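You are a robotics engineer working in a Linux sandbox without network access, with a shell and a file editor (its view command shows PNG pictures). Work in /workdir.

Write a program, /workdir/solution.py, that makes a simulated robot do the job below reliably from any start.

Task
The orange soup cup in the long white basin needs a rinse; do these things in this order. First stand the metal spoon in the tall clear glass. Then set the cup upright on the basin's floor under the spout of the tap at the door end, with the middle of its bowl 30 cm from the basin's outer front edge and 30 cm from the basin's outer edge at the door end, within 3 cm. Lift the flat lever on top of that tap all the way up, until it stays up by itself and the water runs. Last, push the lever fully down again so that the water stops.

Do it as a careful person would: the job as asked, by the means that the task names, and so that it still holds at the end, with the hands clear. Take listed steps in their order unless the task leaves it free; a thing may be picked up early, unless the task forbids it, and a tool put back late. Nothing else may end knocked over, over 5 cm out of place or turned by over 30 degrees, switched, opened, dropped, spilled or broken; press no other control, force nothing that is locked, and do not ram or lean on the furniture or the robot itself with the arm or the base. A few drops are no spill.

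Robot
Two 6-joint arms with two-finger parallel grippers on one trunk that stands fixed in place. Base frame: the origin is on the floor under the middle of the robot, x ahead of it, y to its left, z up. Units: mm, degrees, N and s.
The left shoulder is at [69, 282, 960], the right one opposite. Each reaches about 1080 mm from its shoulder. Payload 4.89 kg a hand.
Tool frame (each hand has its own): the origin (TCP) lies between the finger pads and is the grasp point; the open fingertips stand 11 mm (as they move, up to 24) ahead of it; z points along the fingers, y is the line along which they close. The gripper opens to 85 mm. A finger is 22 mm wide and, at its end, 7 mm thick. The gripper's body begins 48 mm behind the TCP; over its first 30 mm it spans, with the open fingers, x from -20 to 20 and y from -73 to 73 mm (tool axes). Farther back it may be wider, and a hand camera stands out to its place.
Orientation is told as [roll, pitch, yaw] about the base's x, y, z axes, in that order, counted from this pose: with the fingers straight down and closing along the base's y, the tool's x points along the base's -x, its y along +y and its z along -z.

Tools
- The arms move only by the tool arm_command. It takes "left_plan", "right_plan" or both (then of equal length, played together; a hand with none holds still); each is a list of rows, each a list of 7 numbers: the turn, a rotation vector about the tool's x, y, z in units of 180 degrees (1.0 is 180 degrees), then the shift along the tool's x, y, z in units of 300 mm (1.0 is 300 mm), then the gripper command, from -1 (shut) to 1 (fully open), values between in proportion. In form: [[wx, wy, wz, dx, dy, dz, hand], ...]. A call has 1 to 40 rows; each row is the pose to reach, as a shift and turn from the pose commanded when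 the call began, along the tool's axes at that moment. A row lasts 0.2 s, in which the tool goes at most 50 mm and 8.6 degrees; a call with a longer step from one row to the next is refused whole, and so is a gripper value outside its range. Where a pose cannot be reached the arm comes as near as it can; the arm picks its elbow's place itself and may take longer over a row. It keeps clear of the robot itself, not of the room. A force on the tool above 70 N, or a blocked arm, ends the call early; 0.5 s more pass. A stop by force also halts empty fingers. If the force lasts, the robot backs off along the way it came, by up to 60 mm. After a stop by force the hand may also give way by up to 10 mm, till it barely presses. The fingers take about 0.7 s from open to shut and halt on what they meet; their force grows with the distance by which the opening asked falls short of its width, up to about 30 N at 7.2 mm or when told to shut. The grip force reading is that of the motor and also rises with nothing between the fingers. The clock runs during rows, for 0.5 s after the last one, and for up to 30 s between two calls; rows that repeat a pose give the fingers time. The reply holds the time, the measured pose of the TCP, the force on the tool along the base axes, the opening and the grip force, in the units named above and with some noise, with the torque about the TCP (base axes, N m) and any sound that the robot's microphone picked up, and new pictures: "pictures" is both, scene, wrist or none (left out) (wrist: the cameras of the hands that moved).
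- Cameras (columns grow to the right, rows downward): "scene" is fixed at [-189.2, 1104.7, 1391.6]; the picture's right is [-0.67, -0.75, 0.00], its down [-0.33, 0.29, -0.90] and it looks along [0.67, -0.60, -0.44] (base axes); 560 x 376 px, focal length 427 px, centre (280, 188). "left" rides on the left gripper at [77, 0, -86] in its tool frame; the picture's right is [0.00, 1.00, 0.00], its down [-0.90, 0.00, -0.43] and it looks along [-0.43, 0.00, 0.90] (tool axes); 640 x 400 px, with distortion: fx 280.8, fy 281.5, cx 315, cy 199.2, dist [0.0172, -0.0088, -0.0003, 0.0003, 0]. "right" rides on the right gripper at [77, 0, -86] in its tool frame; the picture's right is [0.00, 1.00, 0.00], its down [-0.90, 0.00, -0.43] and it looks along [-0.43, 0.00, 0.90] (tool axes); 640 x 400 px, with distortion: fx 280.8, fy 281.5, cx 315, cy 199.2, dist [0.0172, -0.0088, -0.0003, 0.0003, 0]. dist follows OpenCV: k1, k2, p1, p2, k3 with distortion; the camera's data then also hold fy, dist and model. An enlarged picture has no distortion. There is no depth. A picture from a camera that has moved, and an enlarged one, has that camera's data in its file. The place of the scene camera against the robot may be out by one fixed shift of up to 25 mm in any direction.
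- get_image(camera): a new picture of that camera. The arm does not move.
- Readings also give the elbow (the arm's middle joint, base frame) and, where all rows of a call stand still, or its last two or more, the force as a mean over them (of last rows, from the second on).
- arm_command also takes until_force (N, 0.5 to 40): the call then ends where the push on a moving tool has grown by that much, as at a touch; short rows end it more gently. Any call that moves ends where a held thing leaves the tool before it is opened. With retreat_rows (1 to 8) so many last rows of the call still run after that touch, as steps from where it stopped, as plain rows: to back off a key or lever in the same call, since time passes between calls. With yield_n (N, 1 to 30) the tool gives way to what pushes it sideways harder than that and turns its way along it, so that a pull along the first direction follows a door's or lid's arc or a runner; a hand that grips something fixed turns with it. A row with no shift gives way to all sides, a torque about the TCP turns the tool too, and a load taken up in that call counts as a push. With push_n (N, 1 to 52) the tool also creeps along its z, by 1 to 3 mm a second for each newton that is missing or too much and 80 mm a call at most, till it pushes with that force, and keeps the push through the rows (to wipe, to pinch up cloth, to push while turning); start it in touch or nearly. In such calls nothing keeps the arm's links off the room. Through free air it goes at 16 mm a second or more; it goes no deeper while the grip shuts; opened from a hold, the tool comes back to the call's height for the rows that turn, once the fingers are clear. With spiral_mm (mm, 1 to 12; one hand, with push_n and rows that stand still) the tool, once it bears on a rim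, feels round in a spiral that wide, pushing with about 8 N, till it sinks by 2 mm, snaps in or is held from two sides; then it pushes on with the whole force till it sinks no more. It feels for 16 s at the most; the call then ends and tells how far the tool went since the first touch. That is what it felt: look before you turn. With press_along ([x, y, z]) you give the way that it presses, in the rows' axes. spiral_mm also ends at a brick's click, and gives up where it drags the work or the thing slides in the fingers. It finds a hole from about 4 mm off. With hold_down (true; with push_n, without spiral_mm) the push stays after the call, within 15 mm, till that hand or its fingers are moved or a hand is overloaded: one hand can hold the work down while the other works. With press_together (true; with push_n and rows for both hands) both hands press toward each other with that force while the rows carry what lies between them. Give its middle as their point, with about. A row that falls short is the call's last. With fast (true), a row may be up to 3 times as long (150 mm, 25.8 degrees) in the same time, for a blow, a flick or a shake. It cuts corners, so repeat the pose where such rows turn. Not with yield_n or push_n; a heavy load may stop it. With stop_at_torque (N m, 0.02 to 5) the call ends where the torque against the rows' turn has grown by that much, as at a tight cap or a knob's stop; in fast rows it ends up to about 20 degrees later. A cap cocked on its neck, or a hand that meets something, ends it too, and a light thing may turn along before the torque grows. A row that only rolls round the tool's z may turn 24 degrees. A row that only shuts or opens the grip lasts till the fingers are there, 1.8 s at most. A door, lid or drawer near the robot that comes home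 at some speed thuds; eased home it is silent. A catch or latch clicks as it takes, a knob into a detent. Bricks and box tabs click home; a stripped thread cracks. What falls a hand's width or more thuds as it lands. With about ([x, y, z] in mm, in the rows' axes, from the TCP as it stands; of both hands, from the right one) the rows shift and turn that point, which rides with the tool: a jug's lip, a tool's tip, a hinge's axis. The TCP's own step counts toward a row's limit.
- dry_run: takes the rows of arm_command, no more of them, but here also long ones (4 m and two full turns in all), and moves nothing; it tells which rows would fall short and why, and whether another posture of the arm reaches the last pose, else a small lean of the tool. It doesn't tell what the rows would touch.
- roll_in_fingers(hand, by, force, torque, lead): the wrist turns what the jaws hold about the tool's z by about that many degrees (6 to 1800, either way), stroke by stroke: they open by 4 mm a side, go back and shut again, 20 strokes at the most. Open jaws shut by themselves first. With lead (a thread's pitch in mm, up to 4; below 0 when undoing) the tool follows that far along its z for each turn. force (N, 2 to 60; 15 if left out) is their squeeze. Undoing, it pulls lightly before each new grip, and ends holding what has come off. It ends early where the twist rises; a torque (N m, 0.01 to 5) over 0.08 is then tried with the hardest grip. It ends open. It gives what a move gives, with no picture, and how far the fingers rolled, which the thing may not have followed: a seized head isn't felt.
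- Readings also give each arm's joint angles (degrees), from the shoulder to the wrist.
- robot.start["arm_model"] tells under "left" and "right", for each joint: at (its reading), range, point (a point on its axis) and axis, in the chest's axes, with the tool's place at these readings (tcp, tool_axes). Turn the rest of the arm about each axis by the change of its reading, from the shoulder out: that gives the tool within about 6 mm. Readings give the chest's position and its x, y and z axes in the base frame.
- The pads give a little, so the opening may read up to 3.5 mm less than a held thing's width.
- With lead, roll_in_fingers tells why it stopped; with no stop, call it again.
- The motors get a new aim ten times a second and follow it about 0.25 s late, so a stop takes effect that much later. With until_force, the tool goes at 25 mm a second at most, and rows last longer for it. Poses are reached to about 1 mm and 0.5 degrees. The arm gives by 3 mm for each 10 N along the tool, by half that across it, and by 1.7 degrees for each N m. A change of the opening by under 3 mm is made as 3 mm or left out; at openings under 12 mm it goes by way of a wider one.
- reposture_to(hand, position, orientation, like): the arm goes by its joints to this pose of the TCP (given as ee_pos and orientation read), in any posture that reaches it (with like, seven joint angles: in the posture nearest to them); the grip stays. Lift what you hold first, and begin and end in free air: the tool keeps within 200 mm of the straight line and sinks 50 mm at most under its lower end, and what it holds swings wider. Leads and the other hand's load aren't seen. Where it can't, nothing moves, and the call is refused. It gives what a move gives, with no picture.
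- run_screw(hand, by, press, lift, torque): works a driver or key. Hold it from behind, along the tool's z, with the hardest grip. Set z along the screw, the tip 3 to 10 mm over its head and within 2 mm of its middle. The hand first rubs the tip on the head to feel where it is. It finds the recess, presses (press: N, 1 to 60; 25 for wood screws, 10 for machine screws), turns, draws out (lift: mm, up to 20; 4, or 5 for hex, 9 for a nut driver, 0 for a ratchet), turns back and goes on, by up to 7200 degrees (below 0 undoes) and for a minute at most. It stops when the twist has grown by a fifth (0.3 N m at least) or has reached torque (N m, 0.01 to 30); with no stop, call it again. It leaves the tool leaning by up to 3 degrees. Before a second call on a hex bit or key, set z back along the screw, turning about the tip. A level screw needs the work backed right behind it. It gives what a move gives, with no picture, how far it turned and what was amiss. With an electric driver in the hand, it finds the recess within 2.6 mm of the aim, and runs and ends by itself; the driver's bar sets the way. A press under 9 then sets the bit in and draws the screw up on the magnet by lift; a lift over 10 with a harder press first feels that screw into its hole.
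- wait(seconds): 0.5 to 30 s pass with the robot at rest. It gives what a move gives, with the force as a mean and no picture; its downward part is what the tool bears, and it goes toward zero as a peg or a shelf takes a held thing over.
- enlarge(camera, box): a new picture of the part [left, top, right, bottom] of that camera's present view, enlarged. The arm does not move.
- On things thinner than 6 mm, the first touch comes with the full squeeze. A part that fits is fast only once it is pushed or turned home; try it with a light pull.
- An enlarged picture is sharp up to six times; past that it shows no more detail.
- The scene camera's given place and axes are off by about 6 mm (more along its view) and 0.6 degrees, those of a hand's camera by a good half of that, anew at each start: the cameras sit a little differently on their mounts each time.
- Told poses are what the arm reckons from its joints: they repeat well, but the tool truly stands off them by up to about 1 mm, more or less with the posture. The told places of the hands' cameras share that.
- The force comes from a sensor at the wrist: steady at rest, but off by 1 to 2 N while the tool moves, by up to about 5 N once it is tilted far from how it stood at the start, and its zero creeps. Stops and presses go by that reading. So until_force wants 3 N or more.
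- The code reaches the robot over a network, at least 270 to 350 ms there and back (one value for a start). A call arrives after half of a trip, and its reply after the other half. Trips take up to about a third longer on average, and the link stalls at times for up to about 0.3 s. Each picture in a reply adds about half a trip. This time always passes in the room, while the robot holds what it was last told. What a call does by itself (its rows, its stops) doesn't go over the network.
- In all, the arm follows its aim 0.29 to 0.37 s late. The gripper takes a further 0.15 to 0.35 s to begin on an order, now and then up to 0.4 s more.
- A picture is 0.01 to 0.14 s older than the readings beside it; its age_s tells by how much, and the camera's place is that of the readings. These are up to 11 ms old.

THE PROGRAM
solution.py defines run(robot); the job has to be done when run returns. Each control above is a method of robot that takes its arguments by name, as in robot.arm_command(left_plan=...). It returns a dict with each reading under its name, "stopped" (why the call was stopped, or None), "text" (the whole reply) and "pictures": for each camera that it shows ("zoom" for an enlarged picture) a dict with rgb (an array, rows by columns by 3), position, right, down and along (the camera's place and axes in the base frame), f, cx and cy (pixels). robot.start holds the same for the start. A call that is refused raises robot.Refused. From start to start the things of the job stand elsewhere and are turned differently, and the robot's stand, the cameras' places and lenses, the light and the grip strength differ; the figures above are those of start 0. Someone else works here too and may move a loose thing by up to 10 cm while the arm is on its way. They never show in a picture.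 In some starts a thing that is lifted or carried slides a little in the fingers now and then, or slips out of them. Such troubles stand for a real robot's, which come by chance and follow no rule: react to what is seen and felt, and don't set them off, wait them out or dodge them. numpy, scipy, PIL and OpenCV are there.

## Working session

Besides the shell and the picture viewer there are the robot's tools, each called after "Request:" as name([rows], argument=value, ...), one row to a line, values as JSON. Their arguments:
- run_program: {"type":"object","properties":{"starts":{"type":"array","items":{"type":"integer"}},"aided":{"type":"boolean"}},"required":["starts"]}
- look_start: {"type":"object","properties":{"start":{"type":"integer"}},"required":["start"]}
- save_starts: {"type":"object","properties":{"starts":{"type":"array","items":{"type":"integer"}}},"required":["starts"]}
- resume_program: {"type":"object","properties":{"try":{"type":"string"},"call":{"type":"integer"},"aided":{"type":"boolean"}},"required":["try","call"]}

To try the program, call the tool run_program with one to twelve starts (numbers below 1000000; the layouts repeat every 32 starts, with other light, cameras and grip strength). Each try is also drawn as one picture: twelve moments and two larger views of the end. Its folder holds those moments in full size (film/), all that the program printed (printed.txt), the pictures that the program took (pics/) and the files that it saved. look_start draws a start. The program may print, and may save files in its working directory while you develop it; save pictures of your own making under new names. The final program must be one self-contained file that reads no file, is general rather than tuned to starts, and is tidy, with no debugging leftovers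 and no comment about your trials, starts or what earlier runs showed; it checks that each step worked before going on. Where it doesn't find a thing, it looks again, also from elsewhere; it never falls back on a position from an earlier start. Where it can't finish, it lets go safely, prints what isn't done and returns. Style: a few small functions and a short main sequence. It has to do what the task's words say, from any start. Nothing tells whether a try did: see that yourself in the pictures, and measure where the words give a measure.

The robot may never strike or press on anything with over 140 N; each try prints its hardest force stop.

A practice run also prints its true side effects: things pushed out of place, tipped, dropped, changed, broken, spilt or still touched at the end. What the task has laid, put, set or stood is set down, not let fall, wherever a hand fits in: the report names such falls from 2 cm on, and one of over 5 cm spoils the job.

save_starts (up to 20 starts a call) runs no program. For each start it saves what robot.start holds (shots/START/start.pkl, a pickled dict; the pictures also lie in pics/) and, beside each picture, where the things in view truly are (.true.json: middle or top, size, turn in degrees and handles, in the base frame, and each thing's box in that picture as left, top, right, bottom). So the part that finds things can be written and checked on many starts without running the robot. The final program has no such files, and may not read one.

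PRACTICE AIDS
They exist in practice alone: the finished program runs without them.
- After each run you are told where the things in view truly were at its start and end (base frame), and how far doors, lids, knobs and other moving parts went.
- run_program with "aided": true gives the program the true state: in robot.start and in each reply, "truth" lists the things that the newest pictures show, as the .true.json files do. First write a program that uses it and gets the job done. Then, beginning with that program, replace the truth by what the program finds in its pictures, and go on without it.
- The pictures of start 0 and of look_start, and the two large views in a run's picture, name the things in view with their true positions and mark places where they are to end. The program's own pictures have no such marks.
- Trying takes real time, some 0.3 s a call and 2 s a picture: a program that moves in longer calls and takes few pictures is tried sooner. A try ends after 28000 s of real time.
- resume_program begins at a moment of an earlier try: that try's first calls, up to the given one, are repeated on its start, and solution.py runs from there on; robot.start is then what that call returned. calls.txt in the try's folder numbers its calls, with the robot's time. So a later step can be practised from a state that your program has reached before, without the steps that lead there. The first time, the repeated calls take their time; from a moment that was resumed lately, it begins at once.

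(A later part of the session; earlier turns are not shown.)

```bash
cd /workdir && ls dev runs | head -80 && cat dev/motion.py
```

```text
dev:
data.py
e1.py
e2.py
e3.py
e4.py
fake.py
lib0.py
motion.py
motion_old.py
rec.py
sheet.py
steps.py
t1.py
u.py
vision.py
vision_old.py

runs:
004_start0
005_start0
006_start0
006_start8
007_start21
007_start3
008_start35
008_start40
008_start49
008_start58
008_start65
008_start70
008_start75
008_start79
"""Stand the spoon in the glass, set the cup under the tap, then open and shut the tap.

The left arm does the work with its hand camera. Places are in the basin's frame (mm): the origin lies on
the floor under the outer front corner at the door end, x points to the wall and y along the basin.
"""
from collections import namedtuple
from itertools import permutations

import cv2
import numpy as np
from scipy.spatial.transform import Rotation

X, Y, Z = np.eye(3)
DOWN = np.diag([-1.0, 1.0, -1.0])
FAR = 3000

# The room and the things in it.
RIM_Z, FLOOR_Z = 778, 698
GOAL = np.array([300.0, 300.0, 0.0])
CUP_RADIUS, CUP_TOP = 58.5, 772
GLASS_TOP = 968
GLASS_SHAPE = [825, 850, 880, 910, 940, 962], [31, 33, 36, 37.8, 37.8, 37]
SPOON_LENGTH = 157
SPOON_SHAPE = [0, 126, 130, 136, 143, 150, 156], [3.7, 1.7, 6, 10, 11.3, 10, 6]
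PIVOT_Z, LEVER_TRAVEL = 967, 28
TAP = np.array([
    [[292, 286, 880], [380, 324, 922]],       # spout
    [[380, 286, 895], [460, 324, 932]],
    [[437, 282, RIM_Z], [483, 328, 990]],     # body
    [[372, 257, 970], [440, 315, 988]],       # lever
])
FIXTURES = np.vstack([TAP, [
    [[515, -FAR, 0], [FAR, FAR, FAR]],        # wall
    [[370, -FAR, 1208], [FAR, FAR, FAR]],     # shelf
    [[315, -FAR, 0], [FAR, -85, FAR]],        # door
    [[252, -300, 1030], [FAR, -115, 1095]],   # door handle
    [[-FAR, 0, 0], [65, FAR, RIM_Z]],         # basin, front wall
    [[0, 0, 0], [FAR, 55, RIM_Z]],            # basin, end wall
    [[400, 0, 0], [FAR, FAR, RIM_Z]],         # basin, ledge
    [[420, 475, 0], [FAR, FAR, 1040]],        # bottles
]])

# The left arm: its first axis in the base frame, and balls round hand and fingers in tool axes.
SHOULDER = np.array([60.0, 420.0, 960.0])
HAND = np.array([[0, 0, z, 41] for z in (-130, -165, -200, -235, -265)]
                + [[0, y * side, z, r] for side in (-1, 1) for y, z, r in [(54, -66, 19), (18, -82, 28)]]
                + [[84, 0, -103, 21], [55, 0, -118, 12], [-44, 0, -96, 21], [-44, 0, -118, 21]], float)
FINGER = [(4, 8, 10), (7, -10, 12), (22, -30, 14)]

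Pose = namedtuple("Pose", "point axes")
Grip = namedtuple("Grip", "end angle roll")
Lever = namedtuple("Lever", "x y yaw lift")


class Trouble(Exception):
    """A step did not work."""


# Geometry

def unit(v):
    return v / np.maximum(np.linalg.norm(v, axis=-1, keepdims=True), 1e-9)


def heading(yaw, rise=0):
    a, b = np.broadcast_arrays(np.radians(yaw), np.radians(rise))
    return np.stack([np.cos(a) * np.cos(b), np.sin(a) * np.cos(b), np.sin(b)], -1)


def bearing(v):
    return np.degrees(np.arctan2(v[..., 1], v[..., 0]))


def rise(v):
    return np.degrees(np.arcsin(unit(v)[..., 2]))


def turn(axis, degrees):
    return Rotation.from_rotvec(np.radians(degrees) * axis).as_matrix()


def grid(*axes):
    return np.stack(np.meshgrid(*axes, indexing="ij"), -1).reshape(-1, len(axes))


def pose_at(point, yaw, lean=0.0):
    """A pose with the fingers swung from straight down toward the heading yaw."""
    return Pose(np.asarray(point, float), turn(Z, yaw) @ turn(Y, -lean) @ DOWN)


def shifted(pose, shift):
    return Pose(pose.point + shift, pose.axes)


def backed(pose, distance):
    return shifted(pose, -distance * pose.axes[:, 2])


def swing_and_spin(axes):
    """Split tool axes into a tilt and a spin, the spin within the wrist's range."""
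    swing = unit(np.cross(-Z, axes[:, 2])) * (90 + rise(axes[:, 2]))
    return np.append(swing, (bearing(-turn(swing, -1) @ axes[:, 0]) + 228) % 360 - 228)


def path(poses, step):
    """The poses, with others between them at most step apart."""
    rows = [poses[0]]
    for start, goal in zip(poses, poses[1:]):
        a, b = swing_and_spin(start.axes), swing_and_spin(goal.axes)
        turned = np.linalg.norm(b[:3] - a[:3]) + abs(b[3] - a[3])
        count = int(max(np.linalg.norm(goal.point - start.point) / step, turned / min(8, step / 3))) + 1
        for share in np.arange(1, count + 1) / count:
            c = a + share * (b - a)
            rows.append(Pose(start.point + share * (goal.point - start.point), turn(c[:3], 1) @ turn(Z, c[3]) @ DOWN))
    return rows


def ways_out(pose):
    """Lists of poses that lead from a pose toward the free air over the basin."""
    back, up = backed(pose, 100), shifted(pose, 40 * Z)
    free = Pose(np.clip(back.point, [150, 130, 1010], [230, 330, 1060]), pose.axes)
    return [[], [back], [up], [back, free], [up, free]]


# The arm

class Arm:
    """One arm, with what it holds and the upright things (posts) that it has to keep clear of."""

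    def __init__(self, robot, side):
        self.robot, self.side = robot, side
        self.origin, self.frame = np.zeros(3), np.eye(3)
        self.opening, self.spoon, self.posts = 85, None, {}
        self.read(robot.start)
        place, axes = self.camera(robot.start["pictures"][side])
        self.mount = Pose((place - self.pose.point) @ self.pose.axes, self.pose.axes.T @ axes)
        self.mount_error = np.zeros(3)

    def read(self, reply):
        self.reply = reply
        angles = Rotation.from_euler("xyz", reply[self.side + "_orientation"], degrees=True)
        self.pose = Pose((reply[self.side + "_ee_pos"] - self.origin) @ self.frame, self.frame.T @ angles.as_matrix() @ DOWN)
        self.gap = reply[self.side + "_finger_gap"]
        if not self.holds():
            self.spoon = None

    def move_frame(self, x, y, yaw):
        self.origin, self.frame = self.origin + self.frame @ [x, y, 0], self.frame @ turn(Z, yaw)
        self.read(self.reply)

    def holds(self):
        return self.opening == 0 and self.gap > 3

    def send(self, poses, **options):
        point, axes = self.pose
        rows = [[*Rotation.from_matrix(axes.T @ pose.axes).as_rotvec() / np.pi,
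                 *(pose.point - point) @ axes / 300, self.opening / 42.5 - 1] for pose in poses]
        self.read(self.robot.arm_command(**{self.side + "_plan": np.array(rows).tolist()}, **options))
        return self.reply["stopped"]

    def move(self, *poses, step=45, **options):
        """Go straight through the poses. With until_force, True tells that a touch ended the move."""
        rows = path([self.pose, *poses], step)[1:]
        for part in np.array_split(np.arange(len(rows)), len(rows) // (40 if options else 22) + 1):
            stopped = self.send([rows[i] for i in part], **options)
            if stopped and "as much as was asked" in stopped:
                return True
            goal = rows[part[-1]]
            if stopped or np.linalg.norm(self.pose.point - goal.point) > 9 or abs(self.pose.axes - goal.axes).max() > 0.08:
                raise Trouble(stopped or "the arm fell short of its pose")
        return False

    def go(self, goal, step=45):
        """Go to a pose by the shortest way that keeps clear of the room."""
        room = self.clearance([goal])
        needed = min(15, self.clearance([self.pose]) - 2, room - 2)
        ways = [[self.pose, *out, *back[::-1], goal] for out in ways_out(self.pose) for back in ways_out(goal)]
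        for way in sorted(ways, key=lambda way: len(path(way, step))):
            if room > 0 and self.clearance(way) >= needed:
                return self.move(*way[1:], step=step)
        raise Trouble("there is no free way for the hand")

    def grip(self, opening):
        self.opening = opening
        self.send([self.pose])

    def camera(self, picture):
        axes = np.transpose([picture[name] for name in ("right", "down", "along")])
        return (picture["position"] - self.origin) @ self.frame, self.frame.T @ axes

    def look(self, pose=None):
        if pose:
            self.go(pose)
        picture = self.robot.get_image(camera=self.side)["pictures"][self.side]
        place, axes = self.camera(picture)
        tool_axes = axes @ self.mount.axes.T
        return View(picture, place + tool_axes @ self.mount_error, axes, Pose(place - tool_axes @ self.mount.point, tool_axes))

    def clearance(self, poses, ignore=()):
        """Least distance from hand, wrist and spoon to fixtures and posts on a way; -FAR beyond the wrist's range."""
        points, axes = map(np.array, zip(*path(poses, 25)))
        wrist = points - 242 * axes[:, :, 2]
        reach = (wrist - (SHOULDER - self.origin) @ self.frame)[:, :2]
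        aside = heading(bearing(reach) + np.degrees(np.arcsin(134 / np.maximum(np.hypot(*reach.T), 134))) + 90)
        if abs((aside * axes[:, :, 2]).sum(1)).max() > 0.945 or not all(-200 < swing_and_spin(a)[3] < 105 for _, a in poses):
            return -FAR
        hand = [HAND] + [[0, side * (max(self.opening, 7) / 2 + y), z, r] for side in (-1, 1) for y, z, r in FINGER]
        if self.spoon and "spoon" not in ignore:
            hand += [[*self.spoon.end + along * in_tool(self.spoon.angle), 8] for along in range(30, SPOON_LENGTH, 20)]
        hand = np.vstack(hand)
        knuckle = wrist + 100 * unit(np.cross(aside, axes[:, :, 2]))
        balls = np.concatenate([points[:, None] + hand[:, :3] @ axes.transpose(0, 2, 1),
                                knuckle[:, None] + np.array([[0], [50], [100], [147]]) * aside[:, None]], 1)
        outside = np.maximum(FIXTURES[:, 0] - balls[:, :, None], balls[:, :, None] - FIXTURES[:, 1])
        gaps = np.linalg.norm(np.maximum(outside, 0), axis=3).min(2)
        for top, radius in [post for name, post in self.posts.items() if name not in ignore]:
            beside = np.linalg.norm((balls - top)[..., :2], axis=2) - radius
            gaps = np.minimum(gaps, np.hypot(np.maximum(beside, 0), np.maximum(balls[..., 2] - top[2], 0)))
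        return (gaps - np.append(hand[:, 3], [44] * 4)).min()

    def choose(self, plans, enough, ignore=()):
        """Of (way, ...) plans, the first that has enough room, or else the one with the most."""
        best, most = None, 1
        for plan in plans:
            room = self.clearance(plan[0], ignore)
            if room >= enough:
                return plan
            if room > most:
                best, most = plan, room
        if best is None:
            raise Trouble("there is no room for the hand")
        return best
```

```bash
cd /workdir && cat dev/vision.py
```

```text
# Finding things in pictures. Each fit gives its result and how well that matches, from about 0 to 1.

BRIGHT, GREEN, ORANGE = np.array([[1 / 3, 1 / 3, 1 / 3], [-0.6, 1, -0.4], [1, 0, -1]])


class View:
    """A picture in logarithmic colour, with the place and axes of its camera and the pose of the hand."""

    def __init__(self, picture, place, axes, hand):
        self.rgb, self.place, self.axes, self.hand = picture["rgb"], place, axes, hand
        self.focus = np.array([picture["f"], picture.get("fy", picture["f"])])
        self.centre = np.array([picture["cx"], picture["cy"]]) - 0.5
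        self.dist = picture.get("dist", [0, 0])
        self.colour = np.log(cv2.GaussianBlur(self.rgb.astype(np.float32), (0, 0), 0.7) + 12)

    def bend(self, flat):
        square = np.minimum(flat[..., :1] ** 2 + flat[..., 1:] ** 2, 3)
        return 1 + square * (self.dist[0] + square * self.dist[1])

    def pixels(self, points):
        local = (points - self.place) @ self.axes
        flat = local[..., :2] / np.maximum(local[..., 2:], 5)
        return flat * self.bend(flat) * self.focus + self.centre

    def hide(self, points):
        """Blank what lies behind the hull of these points."""
        cv2.fillConvexPoly(self.colour, cv2.convexHull(self.pixels(points).astype(np.int32)), [np.nan] * 3)

    def sample(self, points):
        """The colours at these points; NaN where they are out of sight."""
        pixels = self.pixels(points).astype(np.float32).reshape(-1, points.shape[-2], 2)
        return cv2.remap(self.colour, pixels, None, cv2.INTER_LINEAR, borderValue=[np.nan] * 3).reshape(points.shape)

    def step(self, points, across):
        """The change of colour from one side of these points to the other."""
        return self.sample(points + across) - self.sample(points - across)

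    def edge(self, points, across):
        """How clear an edge of any colours is at each point, from 0 to 1."""
        return np.nan_to_num(np.tanh(np.linalg.norm(self.step(points, across), axis=-1) / 0.6))

    def bar(self, points, direction, half_width, blur):
        """How clearly a bar stands out from both its sides at each point, from 0 to 1."""
        across = unit(np.cross(direction, points - self.place))
        return np.minimum(*[self.edge(points + side * half_width * across, blur * across) for side in (-1, 1)])

    def lines(self):
        """For each straight edge in sight, the rays to its two ends."""
        found = [cv2.createLineSegmentDetector().detect(self.rgb[..., k].copy())[0] for k in (0, 2)]
        ends = np.vstack([np.zeros((0, 1, 4))] + [ends for ends in found if ends is not None]).reshape(-1, 2, 2)
        columns, rows = ends.mean(1).astype(int).T
        wanted = (np.linalg.norm(ends[:, 0] - ends[:, 1], axis=1) > 11) & np.isfinite(self.colour[rows, columns, 0])
        flat = (ends[wanted] - self.centre) / self.focus
        return unit(np.insert(flat / self.bend(flat), 2, 1, -1) @ self.axes.T)


def agreement(values, scale):
    """Mean of the values, each saturating at about the scale; what is out of sight adds nothing."""
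    return np.nan_to_num(np.tanh(values / scale)).mean(-1)


def best_fit(score, guesses, steps, blur, tries=3):
    """Climb from the best guesses, in ever smaller steps and with ever sharper edges."""
    values = np.concatenate([score(part, blur) for part in np.array_split(guesses, len(guesses) // 2000 + 1)])
    around, fits = grid(*[[0, -1, 1]] * len(steps)) * steps, []
    for guess in guesses[np.argsort(-values)[:tries]]:
        for shrink in np.geomspace(1, 0.07, 12):
            values = score(guess + shrink * around, blur * max(shrink, 0.35))
            guess = guess + shrink * around[values.argmax()]
        fits.append((guess, values.max()))
    return max(fits, key=lambda fit: fit[1])


def fit_basin(view, xs, ys, yaws):
    """The basin's corner as (x, y, yaw), from its two white outer edges."""
    along = np.linspace(15, 330, 30)[:, None]

    def score(guesses, blur):
        corner, total = guesses[:, None] * [1, 1, 0] + RIM_Z * Z, 0
        a, b = heading(guesses[:, 2:]), heading(guesses[:, 2:] + 90)
        for edge, inward in (a, b), (b, a):
            inside, outside = (np.exp(view.sample(corner + along * edge + side * inward) @ BRIGHT) for side in (2 + blur, 2 - blur))
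            total += agreement(inside - outside, 200) / 2
        return total

    return best_fit(score, grid(xs, ys, yaws), [4, 4, 1], 6, 5)


def fit_mount(view):
    """How far the camera sits off its told place, in tool axes, from the open fingertips against white."""
    edges = [((11, 43.5, 10.5), (11, 49, 10.5), Z), ((9, 43, 10.5), (-7, 43, 10.5), -Y),
             ((-11, 43, 5), (-11, 43, -12), -Y), ((11, 50, 9), (11, 50, 4), Y)]
    points = np.vstack([np.linspace(a, b, 8) * [1, side, 1] for a, b, _ in edges for side in (-1, 1)])
    outward = np.vstack([[way * [1, side, 1]] * 8 for _, _, way in edges for side in (-1, 1)])
    point, axes = view.hand

    def score(shifts, blur):
        return agreement(view.step(point + (points - shifts[:, None]) @ axes.T, blur * outward @ axes.T) @ BRIGHT, 1)

    return best_fit(score, grid(*[np.arange(-12, 13, 1.5)] * 3), [1, 1, 1], 1.6)


def fit_cup(views):
    """The middle of the upright cup's rim, which is orange against the basin and bright against its bowl."""
    ring = heading(np.arange(0, 360, 8))

    def score(guesses, blur):
        middle = guesses[:, None]
        return np.mean([agreement(view.step(middle + CUP_RADIUS * ring, -blur * ring) @ ORANGE, 0.8)
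                        + agreement(view.step(middle + (CUP_RADIUS - 5) * ring, blur * ring) @ BRIGHT, 0.8) for view in views], 0) / 2

    return best_fit(score, grid(np.arange(110, 370, 4), np.arange(100, 520, 4), [CUP_TOP]), [2, 2, 0], 4.5)


def cup_handle(views, cup):
    """The top of the cup's handle: the most orange place round the cup."""
    ring = heading(np.arange(0, 360, 4))
    points = cup - 8 * Z + ring[:, None] * np.arange(72, 94, 3)[:, None]
    return cup + 80 * ring[sum(agreement(view.sample(points) @ ORANGE, 1) for view in views).argmax()]


def fit_glass(views, near=None):
    """The middle of the glass's mouth. The glass has dark edges and tints the wall green."""
    heights = np.linspace(830, 962, 45)
    radii = np.interp(heights, *GLASS_SHAPE)[:, None]

    def score(guesses, blur):
        foot, total = guesses[:, None] * [1, 1, 0], 0
        for view in views:
            sight = (view.place - foot) * [1, 1, 0]
            toward = np.minimum(radii / np.linalg.norm(sight, axis=2, keepdims=True), 1)
            for side in (-1, 1):
                outward = toward * unit(sight) + side * np.sqrt(1 - toward ** 2) * np.cross(Z, unit(sight))
                edge = foot + heights[:, None] * Z + radii * outward
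                total += agreement(view.step(edge[:, 20:], blur * outward[:, 20:]) @ BRIGHT, 0.2)
                total += agreement(view.step(edge - 2 * outward, -(3 + blur) * outward) @ GREEN, 0.05)
        return total / len(views) / 4

    ledge = grid(np.arange(425, 495, 3), np.arange(15, 275, 3), [GLASS_TOP])
    return best_fit(score, ledge if near is None else near[None], [2, 2, 0], 3.5)


def spoon_score(views, end, direction, blur):
    """How well spoons with these handle ends and directions match: a grey bar that ends there."""
    along = np.r_[-11:0:3, 2:60:4, 63:126:7, 131:156:5]
    points = end[:, None] + along[:, None] * direction[:, None]
    half_width, total = np.interp(along, *SPOON_SHAPE)[:, None], 0
    for view in views:
        grey = np.interp(np.nan_to_num(view.sample(points) @ ORANGE), [0.35, 0.7], [1, 0])
        bar = view.bar(points, direction[:, None], half_width, blur) * np.where(along < 60, grey, 1)
        total += (bar * np.sign(along)).mean(1) + 0.08 * view.edge(end[:, None], blur * direction[:, None])[:, 0]
    return total / len(views)


def lines_in_space(views):
    """The ends of the straight edges that two of the pictures agree on."""
    lines = []
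    for (a, a_rays), (b, b_rays) in permutations([(view.place, view.lines()) for view in views], 2):
        normals = np.cross(b_rays[:, 0], b_rays[:, 1])
        depths = normals @ (b - a) / (a_rays @ normals.T + 1e-12)
        ends = (a + depths[..., None] * a_rays[:, :, None]).transpose(0, 2, 1, 3)
        sides = np.cross(normals[:, None], b_rays) @ (ends.mean(2) - b)[..., None]
        lines.append(ends[sides[..., 0, 0] * sides[..., 1, 0] < 0])
    return np.vstack(lines)


def fit_spoon(views):
    """The handle end and the direction of the spoon, wherever it rests in the basin."""
    def parts(guesses):
        direction = heading(guesses[..., 3], guesses[..., 4])
        return guesses[..., :3] - 30 * direction, direction

    def score(guesses, blur):
        return spoon_score(views, *parts(guesses), blur) * np.interp(abs(guesses[:, 4]), [48, 65], [1, 0.3])

    lines = lines_in_space(views)
    end, other = np.vstack([lines, lines[:, ::-1]]).transpose(1, 0, 2)
    direction = unit(other - end)
    both = np.hstack([end, end + SPOON_LENGTH * direction])
    inside = ((both > [40, 30, FLOOR_Z - 15] * 2) & (both < [430, 600, 835, 430, 600, 790])).all(1)
    if not inside.any():
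        return None, 0
    guesses = np.column_stack([end + 30 * direction, bearing(direction), rise(direction)])[inside]
    fit, quality = best_fit(score, guesses, [2.5, 2.5, 2.5, 2, 2], 3, 10)
    return parts(fit), quality


def fit_standing_spoon(views, glass):
    """The best match of a spoon that stands in the glass."""
    def score(guesses, blur):
        end, tip = glass + np.insert(guesses[:, :2], 2, -18, 1), glass + np.insert(guesses[:, 2:], 2, -174, 1)
        inside = (np.hypot(*guesses.T[:2]) < 37) & (np.hypot(*guesses.T[2:]) < 20)
        return inside * spoon_score(views, end, unit(tip - end), blur)

    return best_fit(score, grid(*[np.arange(-36, 37, 4)] * 2, *[np.arange(-16, 17, 8)] * 2), [2, 2, 4, 4], 3)


def in_tool(angle):
    """The direction, in tool axes, of a spoon held at this angle to the fingers."""
    return heading(0, 90 - angle)


def fit_held_spoon(view, grip):
    """The grip on a spoon that may have slid and turned in the fingers, from its bowl and its end."""
    point, axes = view.hand
    across, along = heading(np.linspace(-20, 200, 16))[:, :2, None].transpose(1, 0, 2)

    def end_of(slide, angle):
        return grip.end + 15 * in_tool(grip.angle) + (slide[..., None] - 15) * in_tool(grip.angle + angle)

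    def score(guesses, blur):
        slide, angle, aside = guesses.T[..., None]
        end, back = point + end_of(slide, angle) @ axes.T, -in_tool(grip.angle + angle) @ axes.T
        bowl = end + (15.5 * along - 142) * back + (11.7 * across + aside[..., None]) * axes[:, 1]
        return (view.edge(bowl, blur * (along * back + across * axes[:, 1])).mean(1)
                + 0.3 * view.edge(end, blur * back)[:, 0] - 0.006 * abs(guesses[:, :2]).sum(1))

    guesses = grid(np.arange(-6, 24), np.arange(-15, 16, 0.5), np.arange(-4, 5))
    (slide, angle, _), quality = best_fit(score, guesses, [0.7, 0.4, 0.7], 1.8)
    return Grip(end_of(slide, angle), grip.angle + angle, grip.roll), quality


def on_lever(lever, reach, height, aside=0):
    """A point so far along the lever from its pivot, above the pivot and to the side."""
    x, y, yaw, lift = lever
    pivot = np.stack(np.broadcast_arrays(x, y, PIVOT_Z), -1)
    return pivot + reach * heading(yaw + 180, lift) + height * heading(yaw + 180, lift + 90) + aside * heading(yaw + 90)


def fit_lever(views):
    """The pivot, swivel and lift of the flat lever on the tap, from the edges of its free end."""
    sides = [np.linspace([50, h, w], [92, h, w], 8) for h in (10, 16) for w in (-17, 17)]
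    front = [np.linspace([97, h, -14], [97, h, 14], 8) for h in (10, 16)]
    marks = np.vstack(sides + front).T[..., None]

    def score(guesses, blur):
        points = on_lever(guesses.T[..., None], *marks)
        direction = np.repeat(points[:, 1::8] - points[:, ::8], 8, 1)
        return np.mean([view.edge(points, blur * unit(np.cross(direction, points - view.place))).mean(1) for view in views], 0)

    def pivots(guesses):
        return np.column_stack([guesses[:, :2] + 12 * heading(guesses[:, 2])[:, :2], guesses[:, 2:]])

    x, y = TAP[2].mean(0)[:2]
    guesses = grid(x + np.arange(-12, 13, 3), y + np.arange(-12, 13, 3), np.arange(-10, 50, 2), np.arange(0, LEVER_TRAVEL + 1, 2))
    fit, quality = best_fit(score, pivots(guesses), [1.5, 1.5, 1, 1], 3, 5)
    return Lever(*fit), quality


def fit_stream(view):
    """Water under the spout: a pale upright bar against the cup's bowl."""
    heights = np.arange(780, 860, 4)[:, None] * Z

    def score(guesses, blur):
        points = (guesses * [1, 1, 0])[:, None] + heights
        across = (guesses[:, 2, None, None] + blur) * unit(np.cross(Z, points - view.place))
        middle = view.sample(points)
        return agreement(np.minimum(*[(view.sample(points + side * across) - middle) @ ORANGE for side in (-1, 1)]), 0.3)

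    return best_fit(score, grid(GOAL[0] + np.arange(-10, 17, 2), GOAL[1] + np.arange(-14, 15), [2, 4]), [1, 1, 0], 1.5)
```

```bash
cd /workdir && cat dev/steps.py; cat dev/rec.py
```

```text
# Looking

FLOOR_VIEWS = [pose_at([200, 280, 1000], 0, 3), pose_at([200, 100, 1000], 0, 3), pose_at([290, 200, 1000], -90)]
CUP_VIEWS = [pose_at([270, 220, 1000], 0)]
GLASS_VIEWS = [pose_at([290, 50, 1025], 18, 48), pose_at([290, 195, 1025], -10, 48)]
LEVER_VIEWS = [pose_at([305, 335, 1020], -22, 40), pose_at([325, 205, 1020], 52, 40)]
WATER_VIEW = pose_at([300, 260, 1040], 22, 20)
ELSEWHERE = np.array([[0, 0, 0], [-25, 45, 15], [-35, -20, 30]])


def masked(arm, view):
    """The view with the fingers, the spoon in them and the tap blanked out."""
    inner, tip = arm.gap / 2 - 1, np.interp(arm.gap, [0, 50, 85], [25, 23, 13])
    finger = np.vstack([grid([-13, 13], [inner, inner + 15], [-20, tip]), grid([-13, 22], [inner + 16, 65], [-50])])
    shapes = [finger, finger * [1, -1, 1]]
    if arm.spoon:
        shapes += [arm.spoon.end + grid(along, [-half, half]) @ [in_tool(arm.spoon.angle), Y]
                   for along, half in (([0, 130], 5), ([122, 180], 14))]
    for shape in shapes:
        view.hide(view.hand.point + shape @ view.hand.axes.T)
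    for box in TAP:
        view.hide(grid(*box.T))
    return view


def search(arm, name, poses, fit, least, mask=True):
    """Look for a thing from these poses, and again from elsewhere if it is not clear."""
    for shift in ELSEWHERE:
        views = [arm.look(shifted(pose, shift)) for pose in poses]
        found, quality = fit([masked(arm, view) for view in views] if mask else views)
        if quality > least:
            return found, views
    raise Trouble(f"the {name} was not found")


def find_cup(arm):
    cup, views = search(arm, "cup", CUP_VIEWS, fit_cup, 0.25)
    arm.posts.update(cup=(cup, CUP_RADIUS + 1), handle=(cup_handle(views, cup) - 4 * Z, 16))
    return cup


def find_glass(arm):
    glass, views = search(arm, "glass", GLASS_VIEWS, fit_glass, 0.16)
    arm.posts["glass"] = glass, 38
    return glass, views


def check_glass(arm, view, glass):
    """Make sure that the glass still stands where it was found."""
    views = [masked(arm, view)]
    (_, here), (best, anywhere) = fit_glass(views, glass), fit_glass(views)
    if here < 0.05 or (anywhere > here + 0.15 and np.linalg.norm(best - glass) > 12):
        raise Trouble("the glass is not where it was")


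def find_lever(arm):
    lever, _ = search(arm, "lever", LEVER_VIEWS, fit_lever, 0.4, mask=False)
    arm.posts["lever"] = on_lever(lever, 85, 18), 20
    return lever


def water_runs(arm):
    return fit_stream(arm.look(WATER_VIEW))[1] > 0.18


def find_basin(arm):
    """Clear the right arm away, find the basin's corner and take it as the frame, and true the camera."""
    for hand, goal in (Arm(arm.robot, "right"), pose_at([400, -330, 1290], 0)), (arm, pose_at([380, 0, 1120], -90)):
        hand.move(Pose(np.minimum(hand.pose.point, [400, FAR, FAR]), hand.pose.axes), goal)
    for shift in ELSEWHERE:
        arm.move(shifted(goal, shift))
        corner, quality = fit_basin(arm.look(), np.arange(80, 340, 6), np.arange(-320, -20, 6), np.arange(-12, 13, 2))
        if quality > 0.25:
            break
    else:
        raise Trouble("the basin was not found")
    arm.move_frame(*corner)
    arm.mount_error, view = search(arm, "fingertips", [pose_at([130, 200, 950], 0, -10)], lambda views: fit_mount(*views), 0.35, mask=False)
    corner, quality = fit_basin(arm.look(), np.arange(-15, 16, 3), np.arange(-15, 16, 3), np.arange(-2, 3))
    if quality > 0.25:
        arm.move_frame(*corner)
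    return True


# The spoon

def holding(grip, end, direction):
    """The hand's pose that holds a spoon of this end and direction in this grip."""
    axes = turn(direction, grip.roll) @ pose_at(end, bearing(-direction), grip.angle - rise(direction) - 90).axes
    return Pose(end - axes @ grip.end, axes)


def spoon_plans(end, direction, cup):
    """Ways to take the spoon, best first, each with its grip and what it leads to: the glass, the cup or nothing."""
    def plan(angle, roll, pad, then):
        grip = Grip(pad - 12 * in_tool(angle), angle, roll)
        pose = holding(grip, end, direction)
        return [backed(pose, 40), pose], grip, then

    pad, rolls = np.array([2.5, 0, 15.5]), (0, 12, -12, 24, -24, 40, -40)
    if end[2] > FLOOR_Z + 20:
        for way, grip, then in (plan(45, roll, pad, "glass") for roll in rolls):
            yield way + [shifted(way[1], 90 * Z)], grip, then
    if np.linalg.norm((end + SPOON_LENGTH * direction - cup)[:2]) < CUP_RADIUS and end[2] > CUP_TOP:
        for swing in sorted([80, -80, 50, -50], key=lambda swing: heading(bearing(end - cup) + swing) @ heading(30)):
            for way, grip, then in (plan(angle, roll, pad, None) for angle in (45, 70, 95, 115) for roll in rolls):
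                swung = [Pose(cup + spin @ (way[1].point - cup) + 10 * Z, spin @ way[1].axes)
                         for spin in (turn(Z, share * swing) for share in np.linspace(0, 1, 6))]
                yield way + swung + [shifted(swung[-1], -8 * Z)], grip, then
    else:
        upright = 90 + rise(direction)
        for roll in rolls:
            for angle, flip in (upright, 0), (-upright, 180):
                way, grip, then = plan(angle, roll + flip, 17 * Z - 8 * in_tool(angle), "cup")
                yield way + [shifted(way[1], 110 * Z)], grip, then


def close_views(arm, way, end, direction):
    """Views of the spoon's handle from both sides of the way to it, and from its start."""
    axes = way[0].axes
    for side in (1, -1):
        places = [end + 60 * direction - axes @ [30, side * aside, back] for aside in (45, 30, 10) for back in (140, 170)]
        yield masked(arm, arm.look(arm.choose([([Pose(place, axes)],) for place in places], 15)[0][0]))
    yield masked(arm, arm.look(way[0]))


def take_spoon(arm):
    """Take the spoon by the end of its handle. One that can't be taken so is first put where it can."""
    cup = find_cup(arm)
    first, _ = search(arm, "spoon", FLOOR_VIEWS, fit_spoon, 0.2)
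    arm.opening = 30 if first[0][2] > FLOOR_Z + 20 else 16
    way, _, _ = arm.choose(spoon_plans(*first, cup), 6)
    spoon, quality = fit_spoon(list(close_views(arm, way, *first)))
    if quality < 0.3 or np.linalg.norm(spoon[0] - first[0]) > 30:
        raise Trouble("the spoon is not where it was")
    way, grip, then = arm.choose(spoon_plans(*spoon, cup), 6)
    arm.go(way[0])
    try:
        arm.move(way[1], step=5, until_force=4)
        if np.linalg.norm(arm.pose.point - way[1].point) > 8:
            raise Trouble("the fingers met something on the way to the spoon")
        arm.grip(0)
        if not arm.holds():
            raise Trouble("the fingers missed the spoon")
        arm.move(*way[2:], step=18)
        if then and arm.holds():
            arm.spoon = grip
    finally:
        if not arm.spoon:
            arm.grip(20)
            arm.move(backed(arm.pose, 30), step=18)
    if arm.spoon and then == "cup":
        lean_spoon_in_cup(arm)


def lean_spoon_in_cup(arm):
    cup, _ = arm.posts["cup"]
    poses = [holding(arm.spoon._replace(roll=180 * (arm.spoon.angle < 0)), cup + 87 * heading(side) + 35 * Z, -heading(side, 37))
             for side in (250, 220, 280, 190, 160, 310, 130, 100)]
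    way, = arm.choose([([shifted(pose, 100 * Z), pose],) for pose in poses], 8, ignore=["spoon"])
    arm.go(way[0], step=30)
    arm.move(shifted(way[1], 25 * Z), step=18)
    arm.move(way[1], step=5, until_force=3)
    arm.grip(20)
    arm.move(backed(arm.pose, 30), step=18)


def entry(glass, grip, yaw, bias):
    """Poses that take the spoon into the glass: slanted at first, for the shelf above, and upright at the end."""
    way = []
    deepest = min(SPOON_LENGTH + grip.end @ in_tool(grip.angle) - 1, 170)
    for depth in np.linspace(-25, deepest, 10):
        slant = np.interp(depth, [0, 40, 90, deepest], [32, 30, 17, 0])
        toward = np.interp(depth, [0, 120], [min(yaw, 15), yaw])
        ahead = max(depth, 0) * np.tan(np.radians(slant)) / 2 + np.interp(depth, [90, deepest], [-bias, 5])
        tip, axes = pose_at(glass + ahead * heading(toward) - depth * Z, toward, slant + grip.angle)
        way.append(Pose(tip - axes @ (grip.end + SPOON_LENGTH * in_tool(grip.angle)), axes))
    return way


def lower_spoon(arm, glass):
    """Lower the spoon into the glass and let it go just over the bottom."""
    arm.go(pose_at(glass - 190 * heading(5) + 92 * Z, 5, 65), step=30)
    view = arm.look()
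    if not arm.spoon:
        raise Trouble("the spoon slipped out")
    grip, quality = fit_held_spoon(view, arm.spoon)
    if quality < 0.4:
        lean_spoon_in_cup(arm)
        raise Trouble("the spoon does not sit well in the fingers")
    arm.spoon = grip
    check_glass(arm, view, glass)
    plans = [(entry(glass, grip, yaw, bias),) for yaw in (0, 10, -10, 20, 30, 40, 50, 60) for bias in (0, 8)]
    way, = arm.choose(plans, 16, ignore=["spoon", "glass"])
    way.insert(0, shifted(way[0], -70 * heading(bearing(way[0].axes[:, 2]))))
    arm.go(way[0], step=30)
    try:
        arm.move(*way[1:], step=14)
        check_glass(arm, arm.look(), glass)
    except Trouble:
        nearest = np.argmin([np.linalg.norm(pose.point - arm.pose.point) for pose in way])
        arm.move(*way[nearest::-1], step=14)
        raise
    arm.grip(12)
    arm.move(shifted(arm.pose, 35 * Z - 8 * heading(bearing(arm.pose.axes[:, 2]))), step=12)


def stand_spoon(arm):
    if not arm.spoon:
        arm.opening = 40
    glass, views = find_glass(arm)
    if not arm.spoon:
        if fit_standing_spoon(views, glass)[1] > 0.27:
            return True
        take_spoon(arm)
    if arm.spoon:
        lower_spoon(arm, glass)


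# The cup

def cup_plans(cup):
    """Ways to take the cup by its wall and carry it low to the goal, best first."""
    shift = (GOAL - cup) * [1, 1, 0]
    for side in (180, 195, 165, 210, 150, 225, 135, 240, 120, 270, 90):
        for lean in (25, 15, 35):
            for yaw in (side - 90, side + 90):
                pose = backed(pose_at(cup + (CUP_RADIUS - 2.5) * heading(side), yaw, lean), -2)
                yield [backed(pose, 70), pose, shifted(pose, 12 * Z), shifted(pose, shift + 12 * Z), backed(shifted(pose, shift), 70)],


def place_cup(arm):
    arm.opening = 40
    cup = find_cup(arm)
    if np.linalg.norm((cup - GOAL)[:2]) < 12:
        return True
    way, = arm.choose(cup_plans(cup), 12, ignore=["cup"])
    again, quality = fit_cup([masked(arm, arm.look(way[0]))])
    if quality < 0.12 or np.linalg.norm(again - cup) > 10:
        raise Trouble("the cup is not where it was")
    try:
        arm.move(backed(way[1], 35), step=20)
        if arm.move(way[1], step=5, until_force=6):
            raise Trouble("the fingers met something on the way to the cup")
        arm.grip(0)
        if not arm.holds():
            raise Trouble("the fingers missed the cup")
        arm.move(way[2], step=4)
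        arm.move(way[3], step=5, until_force=10)
    finally:
        if arm.holds():
            arm.move(shifted(arm.pose, -20 * Z), step=3, until_force=5)
        arm.grip(30)
        arm.move(backed(arm.pose, 70), step=20)
        arm.posts["cup"] = cup + (arm.pose.point - way[0].point) * [1, 1, 0], CUP_RADIUS + 1
        del arm.posts["handle"]


# The tap

def work_lever(arm, lever, up):
    """Push the lever's end to its stop with the shut fingertips, from below or above. Gives the lift reached."""
    lean, face, sign = (78, 8, 1) if up else (50, 16, -1)
    axes = pose_at(Z, lever.yaw, lean).axes
    fingertip = axes @ [-11 * sign, 0, 23.5]

    def at(lift, reach=82, off=0):
        return Pose(on_lever(lever._replace(lift=lift), reach, face - sign * off) - fingertip, axes)

    def lift_reached():
        offset = arm.pose.point + fingertip - on_lever(lever, 0, 0)
        return rise(offset) - np.degrees(np.arcsin(face / np.linalg.norm(offset)))

    arm.opening = 0
    arm.go(at(lever.lift, 140, 10))
    lift, stop = lever.lift, LEVER_TRAVEL * up
    try:
        arm.move(at(lift, 82, 10), step=15)
        for force in (22, 38):
            arm.move(*map(at, np.linspace(lift, stop + 7 * sign, 9)), step=3, until_force=force)
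            lift = lift_reached()
            if (stop - lift) * sign < 1.2:
                break
    finally:
        arm.move(at(lift_reached(), 90, 12), at(lift_reached(), 140, 12), step=20)
        arm.posts["lever"] = on_lever(lever._replace(lift=lift), 85, 18), 20
        arm.opening = 85
    return lift


def open_tap(arm):
    arm.opening = 85
    lever = find_lever(arm)
    if lever.lift > LEVER_TRAVEL - 3 and water_runs(arm):
        return True
    work_lever(arm, lever, up=True)


def shut_tap(arm):
    return work_lever(arm, find_lever(arm), up=False) < 2 and not water_runs(arm)


# The job

def persist(step, arm, tries):
    """Repeat a step until it sees its work done."""
    for _ in range(tries):
        try:
            if step(arm):
                return True
        except (Trouble, arm.robot.Refused) as trouble:
            print(f"{step.__name__}: {trouble}")
    return False


def let_go(arm):
    if arm.spoon:
        lean_spoon_in_cup(arm)
    return True


def run(robot):
    arm = Arm(robot, "left")
    steps = [(find_basin, 1, "find the basin"), (stand_spoon, 9, "stand the spoon in the glass"),
             (place_cup, 6, "set the cup under the spout"), (open_tap, 4, "lift the lever"), (shut_tap, 3, "push the lever down")]
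    for done, (step, tries, _) in enumerate(steps):
        if not persist(step, arm, tries):
            persist(shut_tap if step is open_tap else let_go, arm, 2)
            print("Not done:", ", ".join(name for _, _, name in steps[done:]))
            return
    print("Done: the spoon stands in the glass, the cup is rinsed and the tap is shut.")

# ---- development recorder
import pickle, contextlib, traceback
class Rec:
    def __init__(s, robot):
        s._r=robot; s.start=robot.start; s.Refused=robot.Refused; s.pics=[]; s.T={}; s.last=robot.start; s.label=''; s.up(robot.start)
    def up(s,r):
        s.seen={t['name']:t for t in r.get('truth',[])}
        for n,t in s.seen.items():
            if n in ('tall glass','soup cup') and n in s.T and np.linalg.norm(np.subtract(t['centre'],s.T[n]['centre']))>2.5: print('   ## moved',n,s.T[n]['centre'],'->',t['centre'],t['yaw'],t['tilt'])
        s.T.update(s.seen)
    def __getattr__(s,name):
        def call(**kw):
            r=getattr(s._r,name)(**kw); s.up(r)
            if 'left_ee_pos' in r:
                s.last=r
                print('  .',name[:3],r['t'],r['left_ee_pos'],r['left_orientation'],'F',r['left_wrist_force'],'gap',r['left_finger_gap'],'elb',r['left_elbow'][0],r['right_elbow'][0],(r['stopped'] or '')[:90],[l for l in r['text'].split('\n') if not l.startswith(('left','right','t:','chest','stopped','pictures'))] or '')
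            for c,p in r.get('pictures',{}).items():
                q=dict(p); q['png']=cv2.imencode('.png',q.pop('rgb'))[1].tobytes()
                s.pics.append(dict(cam=c,pic=q,label=s.label,truth=dict(s.T),seen=list(s.seen),reading={k:v for k,v in s.last.items() if k.startswith(('left_','right_','t')) and k not in('text','truth')}))
                print('  # pic',len(s.pics)-1,s.label)
            return r
        return call
_run=run
def run(robot):
    rec=Rec(robot)
    with open('log.txt','w') as f, contextlib.redirect_stdout(f):
        try: _run(rec)
        except Exception: traceback.print_exc(file=f); raise
        finally: pickle.dump(rec.pics,open('rec.pkl','wb'))
```

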